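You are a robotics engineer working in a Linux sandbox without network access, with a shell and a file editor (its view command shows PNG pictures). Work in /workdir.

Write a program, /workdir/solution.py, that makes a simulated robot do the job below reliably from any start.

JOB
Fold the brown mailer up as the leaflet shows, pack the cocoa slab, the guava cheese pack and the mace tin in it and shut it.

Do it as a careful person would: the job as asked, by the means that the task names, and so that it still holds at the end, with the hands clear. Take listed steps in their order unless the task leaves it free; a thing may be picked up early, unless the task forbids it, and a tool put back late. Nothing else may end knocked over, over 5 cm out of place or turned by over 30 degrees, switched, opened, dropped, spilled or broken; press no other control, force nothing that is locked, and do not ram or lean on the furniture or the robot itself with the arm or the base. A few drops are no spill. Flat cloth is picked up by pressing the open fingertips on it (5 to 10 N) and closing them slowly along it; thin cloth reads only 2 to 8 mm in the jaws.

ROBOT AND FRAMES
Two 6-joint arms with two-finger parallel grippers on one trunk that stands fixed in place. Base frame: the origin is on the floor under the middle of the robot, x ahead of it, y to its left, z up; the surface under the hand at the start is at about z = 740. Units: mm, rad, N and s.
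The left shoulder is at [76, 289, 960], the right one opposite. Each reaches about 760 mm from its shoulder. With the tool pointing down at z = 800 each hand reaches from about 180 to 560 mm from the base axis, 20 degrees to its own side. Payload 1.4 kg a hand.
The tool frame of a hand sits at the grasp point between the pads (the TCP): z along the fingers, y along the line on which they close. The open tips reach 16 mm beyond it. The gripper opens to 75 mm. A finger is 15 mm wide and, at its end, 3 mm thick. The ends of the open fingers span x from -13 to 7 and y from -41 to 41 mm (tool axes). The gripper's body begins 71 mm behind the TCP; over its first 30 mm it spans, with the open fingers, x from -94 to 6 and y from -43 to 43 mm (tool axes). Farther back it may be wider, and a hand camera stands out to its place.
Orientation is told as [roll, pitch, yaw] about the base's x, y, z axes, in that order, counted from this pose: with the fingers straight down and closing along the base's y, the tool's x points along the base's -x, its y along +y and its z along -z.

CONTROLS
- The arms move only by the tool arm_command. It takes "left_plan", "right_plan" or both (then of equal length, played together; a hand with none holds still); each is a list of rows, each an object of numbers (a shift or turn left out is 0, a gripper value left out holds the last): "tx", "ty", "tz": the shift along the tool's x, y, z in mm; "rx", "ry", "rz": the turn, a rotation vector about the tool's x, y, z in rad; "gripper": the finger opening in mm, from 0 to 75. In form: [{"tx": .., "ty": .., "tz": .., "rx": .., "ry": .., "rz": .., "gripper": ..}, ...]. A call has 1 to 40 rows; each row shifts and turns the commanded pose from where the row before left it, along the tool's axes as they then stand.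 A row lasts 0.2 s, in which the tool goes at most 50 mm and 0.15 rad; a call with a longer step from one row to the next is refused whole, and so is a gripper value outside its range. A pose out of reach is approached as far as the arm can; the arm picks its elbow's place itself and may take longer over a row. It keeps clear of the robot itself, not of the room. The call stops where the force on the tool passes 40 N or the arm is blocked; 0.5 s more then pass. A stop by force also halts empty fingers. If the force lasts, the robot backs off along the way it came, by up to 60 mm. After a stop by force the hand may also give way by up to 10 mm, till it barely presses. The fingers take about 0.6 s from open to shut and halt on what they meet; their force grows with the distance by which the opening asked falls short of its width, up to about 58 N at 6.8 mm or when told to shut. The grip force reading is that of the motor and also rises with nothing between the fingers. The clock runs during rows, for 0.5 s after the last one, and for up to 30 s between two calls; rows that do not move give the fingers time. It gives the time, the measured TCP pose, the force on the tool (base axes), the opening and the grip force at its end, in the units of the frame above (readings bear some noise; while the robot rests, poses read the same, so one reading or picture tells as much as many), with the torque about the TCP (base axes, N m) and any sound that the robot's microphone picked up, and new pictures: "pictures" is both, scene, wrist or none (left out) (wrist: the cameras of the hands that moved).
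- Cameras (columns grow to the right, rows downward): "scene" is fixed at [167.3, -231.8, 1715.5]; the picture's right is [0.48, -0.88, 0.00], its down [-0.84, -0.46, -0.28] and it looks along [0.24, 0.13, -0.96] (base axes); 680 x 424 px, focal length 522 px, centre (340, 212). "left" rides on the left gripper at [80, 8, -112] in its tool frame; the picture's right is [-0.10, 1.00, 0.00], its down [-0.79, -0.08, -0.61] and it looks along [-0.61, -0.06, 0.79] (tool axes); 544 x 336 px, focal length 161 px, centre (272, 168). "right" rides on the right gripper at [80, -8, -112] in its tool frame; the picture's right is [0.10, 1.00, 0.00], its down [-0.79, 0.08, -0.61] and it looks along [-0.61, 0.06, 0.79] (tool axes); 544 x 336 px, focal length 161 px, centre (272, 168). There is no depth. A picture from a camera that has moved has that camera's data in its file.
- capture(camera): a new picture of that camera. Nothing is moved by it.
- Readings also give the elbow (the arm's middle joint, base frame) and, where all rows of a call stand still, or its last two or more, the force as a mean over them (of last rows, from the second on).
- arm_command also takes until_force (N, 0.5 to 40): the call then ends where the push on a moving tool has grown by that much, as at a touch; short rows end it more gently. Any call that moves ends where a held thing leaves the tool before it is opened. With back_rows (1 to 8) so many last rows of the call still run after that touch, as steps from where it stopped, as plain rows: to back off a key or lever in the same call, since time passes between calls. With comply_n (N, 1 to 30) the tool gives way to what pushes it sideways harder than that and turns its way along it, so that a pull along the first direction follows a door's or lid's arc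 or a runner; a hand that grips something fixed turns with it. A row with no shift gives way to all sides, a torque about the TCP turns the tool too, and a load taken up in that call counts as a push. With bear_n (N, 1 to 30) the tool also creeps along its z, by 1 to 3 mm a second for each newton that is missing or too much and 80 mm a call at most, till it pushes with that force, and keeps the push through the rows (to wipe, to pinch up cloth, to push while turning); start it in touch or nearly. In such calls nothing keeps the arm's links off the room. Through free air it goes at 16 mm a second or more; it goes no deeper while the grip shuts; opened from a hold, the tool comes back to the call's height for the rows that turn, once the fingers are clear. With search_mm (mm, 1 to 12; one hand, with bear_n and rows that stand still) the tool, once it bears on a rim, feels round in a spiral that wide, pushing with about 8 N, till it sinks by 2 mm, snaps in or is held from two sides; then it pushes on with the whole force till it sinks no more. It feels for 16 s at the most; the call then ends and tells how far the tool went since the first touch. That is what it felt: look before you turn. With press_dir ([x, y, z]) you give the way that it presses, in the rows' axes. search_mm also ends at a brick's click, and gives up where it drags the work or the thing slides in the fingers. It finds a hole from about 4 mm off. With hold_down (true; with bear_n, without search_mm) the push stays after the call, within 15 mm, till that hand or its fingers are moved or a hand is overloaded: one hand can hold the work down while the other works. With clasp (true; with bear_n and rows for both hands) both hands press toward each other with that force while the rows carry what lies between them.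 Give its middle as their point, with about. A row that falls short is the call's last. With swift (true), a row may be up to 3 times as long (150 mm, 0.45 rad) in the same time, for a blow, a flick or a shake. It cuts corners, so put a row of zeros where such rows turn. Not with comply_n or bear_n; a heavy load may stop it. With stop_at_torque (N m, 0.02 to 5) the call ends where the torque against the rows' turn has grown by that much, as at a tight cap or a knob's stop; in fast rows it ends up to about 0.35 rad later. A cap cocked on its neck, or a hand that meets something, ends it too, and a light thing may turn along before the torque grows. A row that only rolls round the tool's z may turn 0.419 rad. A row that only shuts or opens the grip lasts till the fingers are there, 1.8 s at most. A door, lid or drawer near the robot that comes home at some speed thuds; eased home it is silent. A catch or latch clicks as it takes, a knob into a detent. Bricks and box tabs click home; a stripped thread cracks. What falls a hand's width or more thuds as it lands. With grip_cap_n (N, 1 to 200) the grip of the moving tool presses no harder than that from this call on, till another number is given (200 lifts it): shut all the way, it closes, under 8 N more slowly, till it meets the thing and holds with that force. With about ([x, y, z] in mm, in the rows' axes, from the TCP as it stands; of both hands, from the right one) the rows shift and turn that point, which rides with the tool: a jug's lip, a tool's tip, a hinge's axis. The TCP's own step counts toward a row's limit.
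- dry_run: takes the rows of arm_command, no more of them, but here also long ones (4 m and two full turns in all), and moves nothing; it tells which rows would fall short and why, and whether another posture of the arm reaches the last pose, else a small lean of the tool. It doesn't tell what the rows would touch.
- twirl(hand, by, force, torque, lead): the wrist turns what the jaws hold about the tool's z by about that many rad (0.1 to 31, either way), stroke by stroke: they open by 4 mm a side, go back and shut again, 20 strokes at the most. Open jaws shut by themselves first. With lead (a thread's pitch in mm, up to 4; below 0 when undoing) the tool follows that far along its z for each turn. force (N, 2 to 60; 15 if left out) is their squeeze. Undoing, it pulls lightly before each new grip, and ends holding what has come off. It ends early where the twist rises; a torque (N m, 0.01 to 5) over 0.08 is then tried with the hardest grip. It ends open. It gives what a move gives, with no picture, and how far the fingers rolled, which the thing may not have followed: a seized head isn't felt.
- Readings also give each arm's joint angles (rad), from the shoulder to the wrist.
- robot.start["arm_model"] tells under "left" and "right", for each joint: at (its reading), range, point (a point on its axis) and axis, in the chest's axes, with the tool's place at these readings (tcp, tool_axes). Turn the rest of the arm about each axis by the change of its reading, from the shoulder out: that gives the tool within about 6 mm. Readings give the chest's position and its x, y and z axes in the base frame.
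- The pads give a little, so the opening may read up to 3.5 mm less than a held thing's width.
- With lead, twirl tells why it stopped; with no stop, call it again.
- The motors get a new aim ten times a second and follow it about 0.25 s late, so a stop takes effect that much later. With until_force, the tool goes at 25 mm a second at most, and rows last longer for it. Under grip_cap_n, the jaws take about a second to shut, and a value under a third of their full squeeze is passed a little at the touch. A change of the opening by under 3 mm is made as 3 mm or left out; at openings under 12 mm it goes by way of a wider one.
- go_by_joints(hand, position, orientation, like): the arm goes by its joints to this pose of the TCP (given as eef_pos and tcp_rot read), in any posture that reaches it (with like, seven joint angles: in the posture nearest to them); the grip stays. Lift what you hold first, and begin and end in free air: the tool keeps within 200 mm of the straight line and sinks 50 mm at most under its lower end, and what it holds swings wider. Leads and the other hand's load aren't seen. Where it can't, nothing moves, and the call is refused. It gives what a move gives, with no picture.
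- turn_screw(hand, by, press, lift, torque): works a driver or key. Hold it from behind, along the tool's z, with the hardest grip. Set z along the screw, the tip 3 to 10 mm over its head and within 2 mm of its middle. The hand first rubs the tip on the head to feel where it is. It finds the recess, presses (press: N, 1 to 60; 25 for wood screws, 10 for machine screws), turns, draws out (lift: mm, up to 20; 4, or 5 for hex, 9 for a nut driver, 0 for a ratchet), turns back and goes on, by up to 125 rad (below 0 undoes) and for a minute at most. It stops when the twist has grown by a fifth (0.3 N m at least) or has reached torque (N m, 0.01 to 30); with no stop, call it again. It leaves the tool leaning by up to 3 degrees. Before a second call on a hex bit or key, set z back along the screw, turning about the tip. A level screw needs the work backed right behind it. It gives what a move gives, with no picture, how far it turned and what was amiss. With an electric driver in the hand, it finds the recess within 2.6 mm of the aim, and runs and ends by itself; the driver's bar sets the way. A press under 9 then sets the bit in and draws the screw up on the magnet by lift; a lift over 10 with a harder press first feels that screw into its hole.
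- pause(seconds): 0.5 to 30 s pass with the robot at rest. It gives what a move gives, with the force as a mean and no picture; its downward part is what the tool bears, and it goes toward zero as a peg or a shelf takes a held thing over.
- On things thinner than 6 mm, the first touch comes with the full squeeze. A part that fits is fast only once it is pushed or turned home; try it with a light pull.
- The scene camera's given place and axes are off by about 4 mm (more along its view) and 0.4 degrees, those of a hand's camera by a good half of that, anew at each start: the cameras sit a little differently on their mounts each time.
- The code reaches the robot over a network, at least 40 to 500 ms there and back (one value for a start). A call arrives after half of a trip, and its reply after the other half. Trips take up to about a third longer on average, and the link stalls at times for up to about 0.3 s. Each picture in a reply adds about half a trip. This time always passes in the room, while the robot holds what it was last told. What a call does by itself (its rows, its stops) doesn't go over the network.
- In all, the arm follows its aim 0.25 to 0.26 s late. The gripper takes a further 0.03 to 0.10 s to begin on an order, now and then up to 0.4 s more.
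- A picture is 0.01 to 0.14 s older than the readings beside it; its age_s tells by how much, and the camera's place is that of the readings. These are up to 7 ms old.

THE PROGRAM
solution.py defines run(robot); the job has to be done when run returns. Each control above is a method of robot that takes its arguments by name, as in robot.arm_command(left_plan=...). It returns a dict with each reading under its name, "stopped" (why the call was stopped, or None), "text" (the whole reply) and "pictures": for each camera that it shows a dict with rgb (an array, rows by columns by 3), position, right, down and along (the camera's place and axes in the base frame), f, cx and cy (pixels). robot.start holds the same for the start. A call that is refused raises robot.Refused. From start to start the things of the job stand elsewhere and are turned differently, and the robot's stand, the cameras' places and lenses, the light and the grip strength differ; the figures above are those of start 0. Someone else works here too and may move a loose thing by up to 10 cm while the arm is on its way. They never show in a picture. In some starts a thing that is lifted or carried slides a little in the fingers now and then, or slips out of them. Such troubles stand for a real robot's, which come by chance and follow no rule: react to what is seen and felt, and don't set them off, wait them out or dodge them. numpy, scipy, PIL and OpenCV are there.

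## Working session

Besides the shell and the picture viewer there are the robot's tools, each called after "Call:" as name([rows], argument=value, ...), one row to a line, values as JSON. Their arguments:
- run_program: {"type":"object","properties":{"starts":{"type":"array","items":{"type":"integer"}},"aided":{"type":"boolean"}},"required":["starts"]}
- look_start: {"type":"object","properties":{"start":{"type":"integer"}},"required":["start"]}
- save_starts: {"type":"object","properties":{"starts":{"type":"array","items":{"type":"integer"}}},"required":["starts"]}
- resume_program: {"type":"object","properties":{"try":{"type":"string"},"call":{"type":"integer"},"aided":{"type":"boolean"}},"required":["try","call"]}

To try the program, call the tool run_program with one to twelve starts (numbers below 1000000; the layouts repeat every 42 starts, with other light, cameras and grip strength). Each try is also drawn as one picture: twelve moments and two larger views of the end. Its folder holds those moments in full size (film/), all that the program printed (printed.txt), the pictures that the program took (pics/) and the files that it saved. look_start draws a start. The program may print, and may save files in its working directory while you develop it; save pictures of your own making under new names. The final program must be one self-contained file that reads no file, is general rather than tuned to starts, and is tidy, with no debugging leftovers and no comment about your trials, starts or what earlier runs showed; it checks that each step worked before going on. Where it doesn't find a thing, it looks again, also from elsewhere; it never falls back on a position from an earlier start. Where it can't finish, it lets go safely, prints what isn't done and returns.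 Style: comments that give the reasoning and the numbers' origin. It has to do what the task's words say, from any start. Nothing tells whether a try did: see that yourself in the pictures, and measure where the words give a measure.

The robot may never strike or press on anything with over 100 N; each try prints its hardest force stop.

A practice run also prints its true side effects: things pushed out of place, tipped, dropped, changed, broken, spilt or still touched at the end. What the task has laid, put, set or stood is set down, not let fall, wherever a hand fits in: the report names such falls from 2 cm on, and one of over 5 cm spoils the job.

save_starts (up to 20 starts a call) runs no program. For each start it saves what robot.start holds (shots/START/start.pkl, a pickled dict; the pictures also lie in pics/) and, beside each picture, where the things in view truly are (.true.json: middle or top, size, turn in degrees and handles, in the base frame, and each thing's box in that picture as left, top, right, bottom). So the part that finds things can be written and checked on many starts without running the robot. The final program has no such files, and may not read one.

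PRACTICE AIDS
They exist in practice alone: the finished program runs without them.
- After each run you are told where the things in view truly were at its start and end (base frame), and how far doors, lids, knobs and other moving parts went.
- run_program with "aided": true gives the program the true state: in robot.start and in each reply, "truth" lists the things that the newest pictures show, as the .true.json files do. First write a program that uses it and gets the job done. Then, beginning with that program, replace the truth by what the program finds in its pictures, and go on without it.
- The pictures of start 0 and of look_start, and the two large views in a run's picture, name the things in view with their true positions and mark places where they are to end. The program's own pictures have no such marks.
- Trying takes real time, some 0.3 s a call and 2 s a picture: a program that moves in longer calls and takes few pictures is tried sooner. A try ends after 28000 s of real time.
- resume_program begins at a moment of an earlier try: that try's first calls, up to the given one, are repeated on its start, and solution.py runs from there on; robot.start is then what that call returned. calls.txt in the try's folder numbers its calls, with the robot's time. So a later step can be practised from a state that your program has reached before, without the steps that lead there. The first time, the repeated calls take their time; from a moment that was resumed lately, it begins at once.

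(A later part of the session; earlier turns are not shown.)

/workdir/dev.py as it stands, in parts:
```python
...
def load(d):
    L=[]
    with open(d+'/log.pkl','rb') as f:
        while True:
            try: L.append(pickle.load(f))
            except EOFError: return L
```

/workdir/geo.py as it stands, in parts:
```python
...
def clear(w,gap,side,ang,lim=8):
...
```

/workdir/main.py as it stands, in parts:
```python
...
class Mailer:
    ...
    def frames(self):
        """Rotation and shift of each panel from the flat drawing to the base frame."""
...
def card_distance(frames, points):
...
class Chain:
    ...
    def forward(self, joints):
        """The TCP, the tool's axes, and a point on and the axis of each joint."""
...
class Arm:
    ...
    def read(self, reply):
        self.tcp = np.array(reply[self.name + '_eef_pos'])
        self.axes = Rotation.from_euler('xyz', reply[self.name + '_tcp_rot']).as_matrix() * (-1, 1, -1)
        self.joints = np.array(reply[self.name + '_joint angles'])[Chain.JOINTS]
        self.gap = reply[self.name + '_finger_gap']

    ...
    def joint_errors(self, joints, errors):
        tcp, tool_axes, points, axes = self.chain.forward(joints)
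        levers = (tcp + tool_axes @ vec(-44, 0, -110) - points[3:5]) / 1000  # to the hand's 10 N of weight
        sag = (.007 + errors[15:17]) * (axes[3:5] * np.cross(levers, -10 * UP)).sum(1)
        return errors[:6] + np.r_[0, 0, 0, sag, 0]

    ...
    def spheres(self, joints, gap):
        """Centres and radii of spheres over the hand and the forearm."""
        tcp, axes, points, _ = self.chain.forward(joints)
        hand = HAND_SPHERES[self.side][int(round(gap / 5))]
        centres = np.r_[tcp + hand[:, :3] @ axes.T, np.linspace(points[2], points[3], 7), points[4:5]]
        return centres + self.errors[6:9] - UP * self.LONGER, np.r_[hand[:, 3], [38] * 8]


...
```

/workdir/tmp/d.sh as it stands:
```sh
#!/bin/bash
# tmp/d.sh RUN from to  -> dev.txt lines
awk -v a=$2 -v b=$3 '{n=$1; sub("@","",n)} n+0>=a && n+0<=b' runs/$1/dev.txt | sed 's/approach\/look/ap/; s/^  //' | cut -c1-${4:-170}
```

```bash
cd /workdir && tmp/d.sh 075_start20 352 480 | sed 's/ fe+:[0-9\/]*//; s/ be+:[0-9\/]*//; s/ fe-:[0-9\/]*//; s/ t+:[0-9\/]*//;s/ i+:[0-9\/]*//'
```

```text
352 see r roll_side/look ok 1 0.91/101 [-9  1  0]
@352 724s STEP packing the cocoa slab
@352 724s try 1: the cocoa slab could not be packed
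360 737s put_in/pick cocoa=(463,397,763,-166,1) l[403  67  20]g44.8
361 741s put_in cocoa=(384,230,767,88,0) l[224 -13  23]g44.8
362 742s put_in cocoa=(382,200,835,88,0) l[193 -15  90]g44.8
363 see l put_in/look BAD 2 0.49/25 [-13  -2  -1]
364 746s put_in/look/travel cocoa=(285,120,927,172,25) l[ 113 -103  183]g44.8
365 see l put_in/look ok 1 0.80/83 [-9 -2 -1]
366 750s put_in cocoa=(386,6,828,87,0) l[ 1 -4 84]g44.8
367 752s put_in/put at=(388,2,744,-93,3) cocoa=(394,0,755,87,1) l[-5  3 11]g44.8
368 754s put_in/put lid=-2 at=(384,4,741,-93,0) cocoa=(392,2,751,87,0) l[ 1 -3 86]g53.8
@369 756s STEP packing the guava cheese pack
@369 756s try 1: the guava cheese pack could not be packed
376 772s put_in/pick guava=(366,358,748,-168,0) l[361 -35   4]g41.9
377 773s put_in/pick guava=(361,357,766,-168,1) l[360 -40  23]g41.9
378 777s put_in guava=(386,226,770,88,0) l[223 -13  26]g41.9
379 778s put_in guava=(384,196,835,87,0) l[193 -14  91]g41.9
380 see l put_in/look BAD 2 0.55/29 [-13   0  -1]
381 782s put_in/look/travel guava=(287,117,928,171,25) l[ 113 -103  185]g41.9
382 see l put_in/look ok 1 0.86/91 [-10  -1   0]
383 786s put_in guava=(383,8,827,87,0) l[ 0 -4 84]g41.9
384 788s put_in/put at=(385,5,744,-93,3) cocoa=(393,2,753,87,3) guava=(401,-6,788,87,5) l[-13  14  43]g41.9
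385 790s put_in/put at=(388,6,741,-95,0) cocoa=(396,4,751,85,0) guava=(402,-5,767,86,0) l[ 0 -3 87]g50.9
@386 792s STEP packing the mace tin
@386 792s try 1: the mace tin could not be packed
394 805s put_in/pick mace =(368,-356,767,169,1) r[361   7  22]g43.8
395 809s put_in mace =(362,-224,770,-94,1) r[221 -12  25]g43.8
396 810s put_in mace =(362,-194,835,-94,1) r[191 -13  90]g43.8
397 see r put_in/look BAD 2 0.54/25 [-13   2   0] flap:-5/-0
398 814s put_in/look/travel mace =(270,-103,928,-177,25) r[ 110 -102  183]g43.8
399 see r put_in/look ok 1 0.87/91 [-10   2   1] flap:-5/-0
400 818s put_in mace =(388,4,828,-95,1) r[-3 -2 84]g43.8
401 819s put_in/put mace =(392,7,789,-95,1) r[-6  1 45]g43.8
402 821s put_in/put mace =(391,6,783,-95,0) r[-2 -2 85]g52.8
@403 824s STEP the right wing
@403 824s try 1: a wing would not stay in
406 see l pinch/ap ok 1 0.86/95 [-12  -2  -1]
408 834s push_wing/pinch at=(390,5,742,-95,0) l[ 43 -51  51]g2.9
412 see r push_wing/ap ok 1 0.91/92 [-11   2   0]
414 845s push_wing/sweep B=86 lid=-9 w+=172 r[ 34  58 118]g0.0
416 850s push_wing/sweep w+=96 r[ 89   8 107]g0.0
417 851s push_wing B=89 lid=-2 r[159   1 125]g0.0
421 see r push_wing/look ok 1 0.87/105 [-7  1  0] lid:-2/-2 w+:94/96
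@421 859s STEP the left wing
@421 859s try 1: a wing would not stay in
424 see r pinch/ap ok 1 0.95/98 [-10   2   0]
426 869s push_wing/pinch cocoa=(398,3,751,85,0) guava=(404,-6,767,85,0) r[ 43 -51  49]g2.9
430 see l push_wing/ap ok 1 0.88/89 [-11   1   0]
432 881s push_wing/sweep B=87 lid=-9 w-=172 l[ 38  57 120]g0.0
434 885s push_wing/sweep w-=95 l[ 92   7 108]g0.0
435 887s push_wing B=89 lid=-2 l[161  -3 126]g0.0
439 see l push_wing/look ok 1 0.91/106 [-8 -1  0] lid:-2/-2 w-:95/95
@439 894s STEP shutting the lid
@439 894s try 1: the flap would not bend
442 see r bend_flap/ap ok 1 0.88/125 [-10   3   2] o+:95/90 t-:75/81
444 905s bend_flap lid=0 at=(392,4,741,-94,0) r[ 25  54 193]g2.6
445 908s bend_flap lid=7 flap=70 at=(406,7,741,-93,0) cocoa=(411,5,751,87,0) guava=(417,-4,767,88,0) mace =(405,8,783,-94,0) r[ 23  25 172]g2.6
447 924s bend_flap lid=1 flap=40 at=(404,7,741,-93,0) mace =(403,8,783,-94,0) r[ 55  -2 221]g30.4
449 see r bend_flap/measure_lid/look ok 1 0.96/91 [-11   0   0] lid:5/1 flap:40/40 o+:98/90 t-:75/81
@449 929s try 1: the lid would not stay shut
452 see r tuck/ap ok 1 0.92/103 [-11   1   0] o+:97/90 i-:106/98
454 937s tuck/follow flap=44 r[ 14  14 208]g45.4
455 938s tuck/follow lid=-1 flap=66 r[ 14   8 193]g45.4
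456 939s tuck/follow lid=2 flap=71 r[ 13  -5 184]g45.4
457 940s tuck/follow lid=6 flap=80 r[ 15 -12 171]g45.4
458 941s tuck/follow flap=93 r[ 14 -12 157]g45.4
459 942s tuck/follow lid=3 flap=102 at=(405,7,743,-93,2) cocoa=(410,5,753,87,2) guava=(417,-3,768,87,2) mace =(405,8,785,-94,2) r[ 12  -2 154]g45.4
460 943s tuck/follow flap=111 at=(405,7,748,-93,7) cocoa=(412,5,757,87,7) guava=(420,-3,772,87,7) mace =(409,8,789,-94,7) r[ 10  12 149]g45.4
461 944s tuck/follow flap=114 r[ 10   8 144]g45.8
462 945s tuck/follow flap=118 at=(405,7,746,-93,4) cocoa=(411,5,755,87,4) guava=(418,-3,770,87,4) mace =(407,8,787,-94,4) r[  9   5 142]g45.8
463 946s tuck/follow flap=124 r[  8   5 140]g45.8
464 946s tuck/follow lid=0 flap=121 at=(405,7,742,-93,0) cocoa=(411,6,751,87,0) guava=(417,-3,767,87,0) mace =(406,8,783,-94,0) r[ 19 -46  81]g45.4
465 947s tuck/follow flap=77 r[ 27 -55  81]g45.4
466 948s tuck/follow lid=-3 flap=68 r[ 16 -41  93]g45.4
470 951s tuck/follow flap=64 r[15  6 88]g45.4
471 953s tuck/follow lid=-1 r[15  5 85]g52.2
472 954s tuck/follow flap=62 r[14  4 84]g62.4
476 958s tuck/follow mace =(406,8,783,-94,2) r[ 26 -18  50]g74.9
478 971s tuck flap=57 mace =(407,8,783,-94,0) r[ 49 -56 142]g74.9
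```

```bash
cd /workdir && tmp/d.sh 075_start5 322 398 200| sed 's/ fe+:[0-9\/]*//; s/ be+:[0-9\/]*//; s/ fe-:[0-9\/]*//'; tmp/d.sh 075_start34 128 142
```

```text
324 see r push_ear/look ok 1 0.94/130 [-1  5  1] B:88/89 t-:75/85 i-:103/95
@324 759s try 1: a side wall would not lock
327 see r roll_side/ap ok 1 0.91/121 [-3  5  0] t-:75/85 i-:103/95
329 767s roll_side i+=0 r[180   4   3]g0.0
332 775s roll_side fe+=74 r[53 -4 80]g44.8
333 779s roll_side/release_box fe+=70 at=(403,-8,742,-91,0) l[174   5  98]g26.2
334 782s roll_side fe+=74 r[90 -4 45]g45.1
336 787s roll_side/lock fe+=89 be+=90 at=(410,-19,742,-96,0) r[85  6 16]g2.2
338 790s roll_side/lock be+=88 r[85  2 13]g2.6
339 792s roll_side/lock B=91 r[86  0 11]g2.9
340 794s roll_side/lock F=88 fe+=87 at=(401,-20,741,-95,0) r[86  6 17]g25.9
341 796s roll_side/lock fe+=89 be+=90 at=(401,-18,742,-95,0) r[84  5 15]g2.2
345 804s roll_side/lock fe+=86 at=(398,-18,741,-94,0) r[85  5 18]g25.6
346 806s roll_side/lock fe+=90 r[83  5 15]g2.2
350 812s roll_side/lock fe+=87 STOP row 2 (right hand):  at 74 N (the r[94 -2  6]g21.8
@352 817s try 2: a side wall would not lock
354 see l hold_box/ap ok 1 0.81/122 [2 7 1] t-:75/85 i-:103/95
356 see l hold_box/ap ok 1 0.79/110 [2 6 1] t-:74/85 i-:104/95
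358 827s roll_side/hold_box at=(398,-16,742,-94,0) l[86  3 28]g9.3
361 see r roll_side/ap ok 1 0.90/115 [-3  3  0] t-:75/85 i-:104/96
362 836s roll_side at=(398,-13,749,-94,5) l[91  4 28]g9.3
363 838s roll_side o+=3 r[188   0   0]g0.0
364 840s roll_side o+=9 t+=5 i+=4 at=(397,-11,742,-93,0) l[89  0 26]g9.3
365 844s roll_side/sweep fe+=89 o+=89 r[77  2 99]g44.8
366 847s roll_side t+=43 i+=12 r[57 -2 83]g44.8
368 853s roll_side t+=98 at=(400,2,741,-94,0) r[79  4 55]g44.8
369 855s roll_side i+=49 at=(398,-15,741,-93,0) r[83  0 13]g44.8
370 858s roll_side/lock t+=71 i+=109 at=(398,-18,742,-94,0) r[87  1 14]g8.6
374 865s roll_side/lock t+=77 i+=102 at=(388,-20,741,-94,0) r[90  0 15]g25.6
375 868s roll_side/lock at=(387,-15,742,-94,0) r[85  1 14]g8.6
379 874s roll_side/lock  STOP row 2 (right hand):  at 53 N (the r[96 -7  8]g25.6
380 876s let_go at=(383,-17,741,-94,0) r[ 85 -46  74]g50.6
@381 878s try 3: a side wall would not lock
382 881s ap/travel at=(384,-19,741,-95,0) l[87  4 91]g26.2
383 see l hold_box/ap ok 1 0.63/76 [1 8 0] o+:0/90 t+:0/78 i+:0/101 t-:73/84 i-:103/95
385 885s roll_side/hold_box at=(383,-16,742,-96,0) l[85  3 28]g9.3
389 see r roll_side/ap BAD 2 0.56/71 [-5 11  0] o+:0/90 t+:0/78 i+:0/101 o-:96/90 t-:74/85 i-:102/96
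391 see r roll_side/ap BAD 2 0.52/59 [1 5 1] o+:0/90 t+:0/78 i+:0/101 t-:75/85 i-:105/96
393 see r roll_side/ap BAD 2 0.42/39 [0 4 1] o+:0/90 t+:0/78 i+:0/101 t-:73/85 i-:103/96
395 see r roll_side/ap BAD 2 0.53/70 [-1  0  0] o+:0/90 t+:0/78 i+:0/101 t-:75/85 i-:105/96
128 see r prise_front/measure_front/look ok 1 0.95/88 [-14  -3  -1] F:8/10
@128 220s try 2: the front wall would not stand
131 see r prise_front/ap ok 1 0.96/88 [-13   0   0] 
133 see r prise_front/look ok 1 0.94/79 [-13   0  -1] 
135 230s prise_front at=(395,35,742,-70,0) r[ 35 -52   0]g62.4
136 232s prise_front F=23 r[ 35 -55   1]g61.8
137 232s prise_front F=36 r[ 36 -54   1]g61.1
138 234s prise_front F=12 at=(407,41,742,-71,0) STOP row 2 (right hand):  at 60 N (the r[ 33 -49   5]g54.1
139 236s let_go at=(416,45,742,-72,0) r[ 30 -44  83]g75.0
@140 238s try 3: the front wall would not stand
```

```bash
cd /workdir && sed -n '/def cup/,$p' f3.py | cut -c1-260; ls runs/07[012]_start34 | head -30; cat runs/071_start34/printed.txt | cut -c1-200 | head -50;  cat runs/072_start34/printed.txt | cut -c1-200 | head -40
```

```text
def cup(lam,ph,t,b,g,F=(0,0,0),u=15):
    """front fingertip on the flap, b from its hinge; tool t degrees from vertical, pointing to the back"""
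    c,l,f=lid_frame(lam,ph); n=np.cross(f,A(1,0,0)); R=ori((0,np.sin(t*D),-np.cos(t*D)),(1,0,0))
    return W(c+f*b+n*1.4+A(u,0,0),R,(0,-np.sign(R[1,1])*g/2,16),F,g)
def local(e,p,R,**k): return W(e.B.T@(p-e.c),e.B.T@R,**k)
def pack1(e,name,level,tilt=25):
    t=e.b.ever[name]; c=A(*t['centre']); s=1 if c[1]<0 else -1; h=HN[s]
    d=A(np.cos(t['yaw']*D),np.sin(t['yaw']*D),0); d*=np.sign(d@(A(60,-300*s,0)-c))
    R=ori(-UP*np.cos(tilt*D)-d*np.sin(tilt*D),d); w=local(e,A(c[0],c[1],TABLE+4)-d*3,R,off=(0,0,16))
    e.go(**{h:[W((240*s,-20,130),e.B.T@e.at[h][1])]},v=200)
    e.go(**{h:[w.but(d=(0,0,110),g=66),w.but(d=(0,0,40))]},v=200,grip_cap_n=200); e.go(**{h:[w,w]},v=80)
    e.go(**{h:[w.but(g=0)]*8},grip_cap_n=7,pictures='wrist'); print(name,gap(e,h),e.b.r[h+'_gripper_force'],e.tip(h))
    p=mirror(W((-3,-1,2.8+16*level+5),ori((-np.sin(tilt*D),0,-np.cos(tilt*D)),(1,0,0))),s)
    e.go(**{h:[w.but(d=(0,0,100)),p.but(p=(240*s,-12,105)),p.but(p=(p.p[0]+30*s,-8,105)),p.but(p=(p.p[0],-1,85))]},v=150,pictures='wrist'); e.relocate()
    e.go(**{h:[p,p]},v=60,pictures='wrist'); g=gap(e,h)+9; e.st('put',h)
    e.go(**{h:[p.but(g=g)]*3+[p.but(p=(p.p[0],-1,90)),p.but(p=(240*s,-20,130))]},v=100,pictures='both'); print(e.b.ever[name]); e.relocate()
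def pack(e):
    e.go(right=[W((240,-20,130),e.B.T@e.at['right'][1])],v=200)
    for i,n in enumerate(('cocoa slab','guava cheese pack','mace tin')): pack1(e,n,i)
def prefold(e,top=78):
    at=lambda a,g=0,**k:flap_pinch(a,g,gam=58,**k); w=at(0,40); up=-w.R[:,2]
    e.go(right=[w.but(p=(170,20,200)),w.but(d=up*50+A(0,0,0))],v=150,grip_cap_n=200); e.go(right=[w],v=80); e.go(right=[at(0)]*6,grip_cap_n=15,pictures='wrist'); e.st('flap pinched','right')
    e.go(right=[at(a) for a in np.linspace(10,top,8)],v=80,pictures='both'); e.st('folded','right'); wait(e,12)
    w=at(45,30); e.go(right=[at(65),at(55),at(45),w,w,w,w.but(d=-w.R[:,2]*60)],v=80,pictures='both'); e.st('rest'); e.relocate()
def cup2(lam,ph,F=0,g=45,u=15):
    t=np.interp(lam,[0,10,38,56,70],[15,10,8,22,22]); w=cup(lam,ph,t,np.interp(lam,[0,15,56,70],[49,45,40,30]),g,u=u)
    c,l,f=lid_frame(lam,ph); lean=np.interp(lam,[0,56],[32,15]); R=Ry(lean*D)@w.R
    return W(w.p,R,w.off+A(6,0,0),-np.cross(f,A(1,0,0))*F,g)
def lid_press(lam,F=0,s=62,g=75):
    c,l,f=lid_frame(lam,0); n=np.cross(l,A(1,0,0)); t=np.interp(lam,[68,90],[15,3]); R=Ry(15*D)@ori((0,np.sin(t*D),-np.cos(t*D)),(1,0,0))
    return W(LH+l*s+n*1.4+A(15,0,0),R,(6,np.sign(R[1,1])*g/2,16),-n*F,g)
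def tuck(e):
    G=lambda x,**k:e.go(right=x,pictures='wrist',**k); w=cup2(0,35)
    G([w.but(d=(90,-10,25)),w.but(d=(0,-8,12))],v=120,grip_cap_n=200)
    G([cup2(0,45,.5),cup2(3,60,1.5),cup2(6,75,2.5)],v=50); e.st('75','right')
    G([cup2(8,90,3),cup2(10,105,3.5),cup2(12,116,3.5)],v=50); e.st('116','right'); wait(e,2)
    G([cup2(l,116,3.5) for l in(20,30,40)],v=50); e.st('l40','right')
    G([cup2(l,116,3.5) for l in(46,52)],v=50); e.st('l52','right')
    G([cup2(l,116,3.5) for l in(58,62)],v=50); e.st('l62','right')
    G([cup2(68,110,2.5)],v=50); e.st('l68','right')
    G([lid_press(70,2,g=55),lid_press(72,3)],v=50); e.st('open','right')
    G([lid_press(80,5),lid_press(90,8)],v=50); e.st('home','right'); wait(e,10)
    G([lid_press(90),lid_press(90).but(d=(30,0,70))],v=80); e.st('free'); wait(e,20); e.b.cap('right'); e.b.cap('scene'); e.st('later')
class Servo:
    """carries a command offset that cancels the arm's lag"""
    def __init__(s,e,h,lim=35): s.e,s.h,s.b,s.lim=e,h,np.zeros(3),lim
    def go(s,ws,tag=None,gain=.8,**k):
        for i,w in enumerate(ws):
            s.e.go(**{s.h:[w.but(d=s.b)]},v=60,**k,**(dict(pictures='wrist') if tag and i==len(ws)-1 else {}))
            err=w.p-s.e.tip(s.h); s.b=s.b+gain*err; s.b*=min(1,s.lim/np.linalg.norm(s.b))
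        if tag: s.e.st(tag,s.h); print('     err',err,'bias',s.b)
def tuck(e):
    G=lambda x,**k:e.go(right=x,pictures='wrist',**k); w=cup2(0,32)
    G([w.but(d=(90,-10,25)),w.but(d=(0,-8,12))],v=120,grip_cap_n=200); S=Servo(e,'right')
    f=lambda l,p,F:cup2(l,p).but(F=F)
    S.go([f(0,38,(0,0,0)),f(3,50,(0,0,-1)),f(6,62,(0,0,-2)),f(9,75,(0,0,-2.5))],'75')
    S.go([f(12,90,(0,0,-3)),f(14,104,(0,0,-3)),f(16,116,(0,0,-3))],'116')
    S.go([f(l,116,(0,0,-3)) for l in(22,28,34,40)],'l40')
    S.go([f(l,116,(0,0,-3)) for l in(45,50)],'l50')
    S.go([f(l,116,(0,0,-3)) for l in(55,60)],'l60')
    S.go([f(66,111,(0,0,-3))],'l66')
    G([lid_press(68,2,g=55),lid_press(70,3)],v=50); e.st('open','right')
    G([lid_press(80,5),lid_press(90,8)],v=50); e.st('home','right'); print(e.b.r.get('heard')); wait(e,10)
    G([lid_press(90),lid_press(90).but(d=(30,0,70))],v=80); e.st('free'); wait(e,20); e.b.cap('right'); e.b.cap('scene'); e.st('later')
def rear(lam,s,t,g,F=0,u=15):
    """rear fingertip on the lid, s from its front corner"""
    c,l,f=lid_frame(lam,0); n=np.cross(l,A(1,0,0)); R=Ry(15*D)@ori((0,np.sin(t*D),-np.cos(t*D)),(1,0,0))
    return W(c-l*s+n*1.4+A(u,0,0),R,(6,np.sign(R[1,1])*g/2,16),(0,0,-F),g)
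def tuck(e):
    G=lambda x,**k:e.go(right=x,pictures='wrist',**k); w=cup2(0,32)
    G([w.but(d=(90,-10,25)),w.but(d=(0,-8,12))],v=120,grip_cap_n=200); S=Servo(e,'right')
    f=lambda l,p,F:cup2(l,p).but(F=F)
    S.go([f(0,38,(0,0,0)),f(3,50,(0,0,-1)),f(6,62,(0,0,-2)),f(9,75,(0,0,-2.5))],'75')
    S.go([f(12,90,(0,0,-3)),f(14,104,(0,0,-3)),f(16,116,(0,0,-3))],'116')
    S.go([f(l,116,(0,0,-3)) for l in(22,28,34,40)],'l40')
    S.go([f(l,116,(0,0,-3)) for l in(45,50)],'l50')
    S.go([rear(53,44,20,45,3),rear(58,46,18,45,3)],'r58')
    S.go([rear(63,47,16,45,3),rear(67,48,14,45,3)],'r67')
    S.go([rear(71,50,12,52,3)],'r71')
    S.go([rear(74,46,10,62,3)],'r74')
    S.go([rear(78,40,8,75,4),rear(83,35,5,75,5)],'r83')
    S.go([rear(88,30,2,75,7)],'r88'); print(e.b.r.get('heard'))
    S.go([rear(90,30,2,75,12)],'r90'); print(e.b.r.get('heard')); wait(e,10); e.st('held')
    w=rear(90,30,2,75); G([w,w.but(d=(30,0,70))],v=80); e.st('free'); wait(e,20); e.b.cap('right'); e.b.cap('scene'); e.st('later')
runs/070_start34:
calls.txt
film
film.png
log.pkl
log.txt
pics
printed.txt
solution.py

runs/071_start34:
calls.txt
film
film.png
log.pkl
log.txt
pics
printed.txt
solution.py

runs/072_start34:
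calls.txt
film
film.png
log.pkl
log.txt
pics
printed.txt
solution.py
75 front=90 back=91 lid=13 flap=61 topR=79 innerR=100 wingR=96 outerL=90 topL=90 innerL=90 wingL=95 | [386, 0, 741] -90  r[ 15.6  -9.1 174.1]F[-1.7 -0.  -4.9]
     err [-0.6 -1.1 -3.2] bias [-2.1 -6.2 -6. ]
116 front=90 back=91 lid=22 flap=115 outerR=90 topR=79 innerR=100 wingR=96 topL=90 innerL=90 wingL=95 | [386, 0, 741] -90  r[ 16.6 -15.3 128.8]F[-1.6  1.2 -4.9]
     err [-1.6  5.1  4.3] bias [-5.1  3.2 -2.5]
l40 front=90 back=91 lid=28 flap=128 outerR=90 topR=79 innerR=100 wingR=95 topL=90 innerL=90 wingL=95 | [386, 0, 741] -90  r[ 12.5 -21.2 106.1]F[-1.7 -1.6 -5.4]
     err [ 2.5 -9.6 -1.2] bias [ -1.6 -13.7  -8.4]
l50 front=90 back=91 lid=44 flap=123 outerR=90 topR=79 innerR=100 wingR=95 topL=90 innerL=90 wingL=95 | [381, 0, 741] -92  r[ 11.8 -38.3  91. ]F[-0.6 -2.1 -4.4]
     err [3.2 2.3 0.1] bias [  3.7 -16.5  -8.6]
l60 front=90 back=91 lid=53 flap=121 fearR=90 outerR=90 topR=79 innerR=100 wingR=95 topL=90 wingL=95 | [381, 0, 741] -92  r[ 13.8 -41.1  80.9]F[-0.5 -0.8 -5.7]
     err [ 1.2  2.4 -1.7] bias [  6.8 -12.1 -10.2]
l66 front=90 back=91 lid=58 flap=119 outerR=90 topR=79 innerR=100 wingR=95 topL=90 innerL=90 wingL=95 | [381, 0, 741] -92  r[ 13.7 -44.1  76.5]F[-0.8  0.2 -7.2]
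     err [ 1.3  1.5 -2.4] bias [  7.8 -10.9 -12.1]
open front=90 back=91 lid=57 flap=92 outerR=90 topR=79 innerR=100 wingR=95 topL=90 innerL=90 wingL=95 | [379, 0, 741] -92  r[15.9  0.2 92.3]F[-0.5 -2.3 -2.8]
home front=90 back=91 lid=84 flap=61 outerR=90 topR=79 innerR=100 wingR=95 topL=90 innerL=90 wingL=95 | [377, 0, 741] -92  r[17.7 -8.7 69.7]F[-0.9  0.1 -8.7]
None
free front=90 back=91 lid=52 flap=63 outerR=90 topR=79 innerR=100 wingR=95 topL=90 innerL=90 wingL=95 | [377, 0, 741] -92 
later front=90 back=91 lid=52 flap=63 outerR=90 topR=79 innerR=100 wingR=95 outerL=90 topL=90 innerL=90 wingL=95 | [377, 0, 741] -92 
75 front=90 back=91 lid=12 flap=62 topR=79 innerR=100 wingR=96 outerL=90 topL=90 innerL=90 wingL=95 | [386, 0, 741] -90  r[ 15.8  -9.7 173.9]F[-1.5 -0.2 -4.4]
     err [-0.8 -0.6 -3. ] bias [-2.8 -5.7 -4.6]
116 front=90 back=91 lid=20 flap=116 outerR=90 topR=79 innerR=100 wingR=96 topL=90 innerL=90 wingL=95 | [386, 0, 741] -90  r[ 15.9 -14.5 129.1]F[-2.   1.1 -5.1]
     err [-0.9  4.3  3.9] bias [-6.2  1.9 -2.1]
l40 front=90 back=91 lid=28 flap=126 outerR=90 topR=79 innerR=100 wingR=95 outerL=90 topL=90 innerL=90 wingL=95 | [386, 0, 741] -90  r[ 11.7 -22.4 106.8]F[-1.8 -1.5 -5.9]
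     err [ 3.3 -8.4 -1.9] bias [ -1.7 -14.9  -9.4]
l50 front=90 back=91 lid=47 flap=121 outerR=90 topR=79 innerR=100 wingR=95 outerL=90 topL=90 innerL=90 wingL=95 | [385, 0, 741] -90  r[ 10.9 -36.7  89.4]F[-0.1 -2.8 -3.3]
     err [4.1 0.8 1.8] bias [  4.5 -17.8  -8.3]
r58 front=90 back=91 lid=58 flap=114 outerR=90 topR=79 innerR=100 wingR=95 outerL=90 topL=90 innerL=90 wingL=95 | [384, -1, 741] -91  r[17.5 -1.1 95.1]F[-0.9  0.5 -5.8]
     err [-2.5  7.9  0.9] bias [ 2.  -6.9 -9. ]
r67 front=90 back=91 lid=68 flap=110 outerR=90 topR=79 innerR=100 wingR=95 outerL=90 topL=90 innerL=90 wingL=95 | [388, 0, 741] -91  r[16.7  1.2 86. ]F[-1.3  2.  -6.4]
     err [-1.7  3.5  1.9] bias [-1.4  1.2 -5.7]
r71 front=89 back=91 lid=71 flap=104 outerR=90 topR=79 innerR=100 wingR=95 outerL=90 topL=90 innerL=90 wingL=95 | [388, 0, 741] -90  r[16.7  5.9 82.9]F[-1.3  1.3 -5.7]
     err [-1.7 -0.7  0.9] bias [-2.8  0.6 -5. ]
r74 front=89 back=91 lid=68 flap=105 outerR=90 topR=79 innerR=100 wingR=95 outerL=90 topL=90 innerL=90 wingL=95 | [388, 0, 741] -91  r[15.2  8.1 83.6]F[-1.4 -0.2 -5. ]
     err [-0.2 -7.7 -1.1] bias [-3.  -5.6 -5.9]
r83 front=89 back=91 lid=82 flap=97 outerR=90 topR=79 innerR=100 wingR=95 outerL=90 topL=90 innerL=90 wingL=95 | [367, 1, 741] -98  r[ 14.6 -15.6  71.8]F[-0.4 -1.7 -3.7]
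     err [0.4 3.3 3.9] bias [-1.9 -8.7 -1.3]
r88 front=89 back=91 lid=89 flap=91 outerR=90 topR=79 innerR=100 wingR=95 outerL=90 topL=90 innerL=90 wingL=95 | [361, 1, 741] -100  r[ 15.6 -22.4  66.9]F[-0.4 -1.2 -5.4]
     err [-0.6  4.5  3.3] bias [-2.4 -5.1  1.4]
None
r90 front=89 back=91 lid=92 flap=88 outerR=90 topR=79 innerR=100 wingR=95 outerL=90 topL=90 innerL=90 wingL=95 | [361, 1, 741] -100  r[ 16.9 -22.8  63.5]F[-0.3 -1.  -9. ]
     err [-1.9  4.8  4.3] bias [-3.9 -1.3  4.8]
None
held front=89 back=91 lid=92 flap=88 outerR=90 topR=79 innerR=100 wingR=95 outerL=90 topL=90 innerL=90 wingL=95 | [361, 1, 741] -100 
free front=89 back=91 lid=92 flap=88 outerR=90 topR=79 innerR=100 wingR=95 outerL=90 topL=90 innerL=90 wingL=95 | [361, 1, 741] -100 
later front=89 back=91 lid=92 flap=88 outerR=90 topR=79 innerR=100 wingR=95 outerL=90 topL=90 innerL=90 wingL=95 | [361, 1, 741] -100 
```

```bash
cd /workdir && cat > tmp/clear.py <<'E'
# clearance of hand spheres vs true mailer at call n: tmp/clear.py RUN ck n side
import sys,pickle; sys.path.insert(0,'/workdir')
import numpy as np, dev, main as M
run,ck,side=sys.argv[1],int(sys.argv[2]),int(sys.argv[3])
L={r['n']:r for r in dev.load(run)}; c=pickle.load(open(f'{run}/ck{ck}.pkl','rb'))['d']
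a=c['arms'][side]; m=c['mailer']
for n in map(int,sys.argv[4:]):
    a.read(L[n]); j=a.joints+a.joint_errors(a.joints,a.errors); ce,ra=a.spheres(j,a.gap)
    d=M.card_distance(m.frames(),ce)-ra; loc=(ce-m.origin)@m.axes
    print(n,'force',L[n][a.name+'_force'],a.joints.round(2).tolist())
    for k in np.argsort(d)[:4]: print('    ',k,len(d),loc[k].round(),ra[k].round(),d[k].round())
    print('    joints pts',((a.chain.forward(j)[2]+a.errors[6:9]-m.origin)@m.axes).round()[2:].tolist())
E
python3 tmp/clear.py runs/075_start20 386 -1 383 384;  python3 tmp/clear.py runs/075_start20 369 -1 367; python3 tmp/clear.py runs/075_start20 403 1 401; grep -n "def pack" -A22 f3.py | cut -c1-220
```

```text
383 force [-3.9, 3.8, -1.2] [0.69, 0.55, 1.68, 0.6, 1.21, -0.83]
     88 109 [-29.  26. 165.] 14.0 19.0
     82 109 [ -7.  26. 175.] 14.0 20.0
     65 109 [-25.  27. 147.] 11.0 20.0
     64 109 [-14.  27. 152.] 11.0 20.0
    joints pts [[-185.0, -202.0, 447.0], [-49.0, -18.0, 342.0], [-14.0, 28.0, 281.0], [-22.0, -3.0, 239.0]]
384 force [-0.9, 0.3, 2.2] [0.69, 0.64, 1.74, 0.37, 1.21, -0.83]
     108 109 [-11.  33. 239.] 38.0 -2.0
     65 109 [-14.  41. 108.] 11.0 4.0
     88 109 [-20.  38. 126.] 14.0 4.0
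     64 109 [ -4.  41. 113.] 11.0 5.0
    joints pts [[-174.0, -188.0, 434.0], [-48.0, -17.0, 298.0], [-11.0, 33.0, 242.0], [-16.0, 5.0, 197.0]]
367 force [-0.1, 0.5, 0.9] [0.69, 0.72, 1.74, 0.34, 1.21, -0.82]
     108 109 [-12.  30. 206.] 38.0 -8.0
     1 109 [  0. -21.  11.] 2.0 6.0
     3 109 [ 0. 27. 12.] 2.0 7.0
     65 109 [-20.  35.  75.] 11.0 8.0
    joints pts [[-169.0, -177.0, 421.0], [-48.0, -17.0, 268.0], [-12.0, 30.0, 209.0], [-19.0, 1.0, 166.0]]
401 force [1.3, -0.5, 1.9] [0.7, 0.65, 1.7, 0.42, 1.21, -0.82]
     108 109 [  6.  26. 241.] 38.0 4.0
     57 109 [ 19.  34. 109.] 11.0 11.0
     56 109 [  8.  34. 114.] 11.0 11.0
     55 109 [ -2.  34. 119.] 11.0 11.0
    joints pts [[204.0, -170.0, 431.0], [50.0, -18.0, 301.0], [6.0, 26.0, 244.0], [17.0, -0.0, 200.0]]
31:def pack1(e,name,level,tilt=25):
32-    t=e.b.ever[name]; c=A(*t['centre']); s=1 if c[1]<0 else -1; h=HN[s]
33-    d=A(np.cos(t['yaw']*D),np.sin(t['yaw']*D),0); d*=np.sign(d@(A(60,-300*s,0)-c))
34-    R=ori(-UP*np.cos(tilt*D)-d*np.sin(tilt*D),d); w=local(e,A(c[0],c[1],TABLE+4)-d*3,R,off=(0,0,16))
35-    e.go(**{h:[W((240*s,-20,130),e.B.T@e.at[h][1])]},v=200)
36-    e.go(**{h:[w.but(d=(0,0,110),g=66),w.but(d=(0,0,40))]},v=200,grip_cap_n=200); e.go(**{h:[w,w]},v=80)
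37-    e.go(**{h:[w.but(g=0)]*8},grip_cap_n=7,pictures='wrist'); print(name,gap(e,h),e.b.r[h+'_gripper_force'],e.tip(h))
38-    p=mirror(W((-3,-1,2.8+16*level+5),ori((-np.sin(tilt*D),0,-np.cos(tilt*D)),(1,0,0))),s)
39-    e.go(**{h:[w.but(d=(0,0,100)),p.but(p=(240*s,-12,105)),p.but(p=(p.p[0]+30*s,-8,105)),p.but(p=(p.p[0],-1,85))]},v=150,pictures='wrist'); e.relocate()
40-    e.go(**{h:[p,p]},v=60,pictures='wrist'); g=gap(e,h)+9; e.st('put',h)
41-    e.go(**{h:[p.but(g=g)]*3+[p.but(p=(p.p[0],-1,90)),p.but(p=(240*s,-20,130))]},v=100,pictures='both'); print(e.b.ever[name]); e.relocate()
42:def pack(e):
43-    e.go(right=[W((240,-20,130),e.B.T@e.at['right'][1])],v=200)
44-    for i,n in enumerate(('cocoa slab','guava cheese pack','mace tin')): pack1(e,n,i)
45-def prefold(e,top=78):
46-    at=lambda a,g=0,**k:flap_pinch(a,g,gam=58,**k); w=at(0,40); up=-w.R[:,2]
47-    e.go(right=[w.but(p=(170,20,200)),w.but(d=up*50+A(0,0,0))],v=150,grip_cap_n=200); e.go(right=[w],v=80); e.go(right=[at(0)]*6,grip_cap_n=15,pictures='wrist'); e.st('flap pinched','right')
48-    e.go(right=[at(a) for a in np.linspace(10,top,8)],v=80,pictures='both'); e.st('folded','right'); wait(e,12)
49-    w=at(45,30); e.go(right=[at(65),at(55),at(45),w,w,w,w.but(d=-w.R[:,2]*60)],v=80,pictures='both'); e.st('rest'); e.relocate()
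50-def cup2(lam,ph,F=0,g=45,u=15):
51-    t=np.interp(lam,[0,10,38,56,70],[15,10,8,22,22]); w=cup(lam,ph,t,np.interp(lam,[0,15,56,70],[49,45,40,30]),g,u=u)
52-    c,l,f=lid_frame(lam,ph); lean=np.interp(lam,[0,56],[32,15]); R=Ry(lean*D)@w.R
53-    return W(w.p,R,w.off+A(6,0,0),-np.cross(f,A(1,0,0))*F,g)
54-def lid_press(lam,F=0,s=62,g=75):
55-    c,l,f=lid_frame(lam,0); n=np.cross(l,A(1,0,0)); t=np.interp(lam,[68,90],[15,3]); R=Ry(15*D)@ori((0,np.sin(t*D),-np.cos(t*D)),(1,0,0))
56-    return W(LH+l*s+n*1.4+A(15,0,0),R,(6,np.sign(R[1,1])*g/2,16),-n*F,g)
57-def tuck(e):
58-    G=lambda x,**k:e.go(right=x,pictures='wrist',**k); w=cup2(0,35)
59-    G([w.but(d=(90,-10,25)),w.but(d=(0,-8,12))],v=120,grip_cap_n=200)
60-    G([cup2(0,45,.5),cup2(3,60,1.5),cup2(6,75,2.5)],v=50); e.st('75','right')
61-    G([cup2(8,90,3),cup2(10,105,3.5),cup2(12,116,3.5)],v=50); e.st('116','right'); wait(e,2)
62-    G([cup2(l,116,3.5) for l in(20,30,40)],v=50); e.st('l40','right')
63-    G([cup2(l,116,3.5) for l in(46,52)],v=50); e.st('l52','right')
64-    G([cup2(l,116,3.5) for l in(58,62)],v=50); e.st('l62','right')
```

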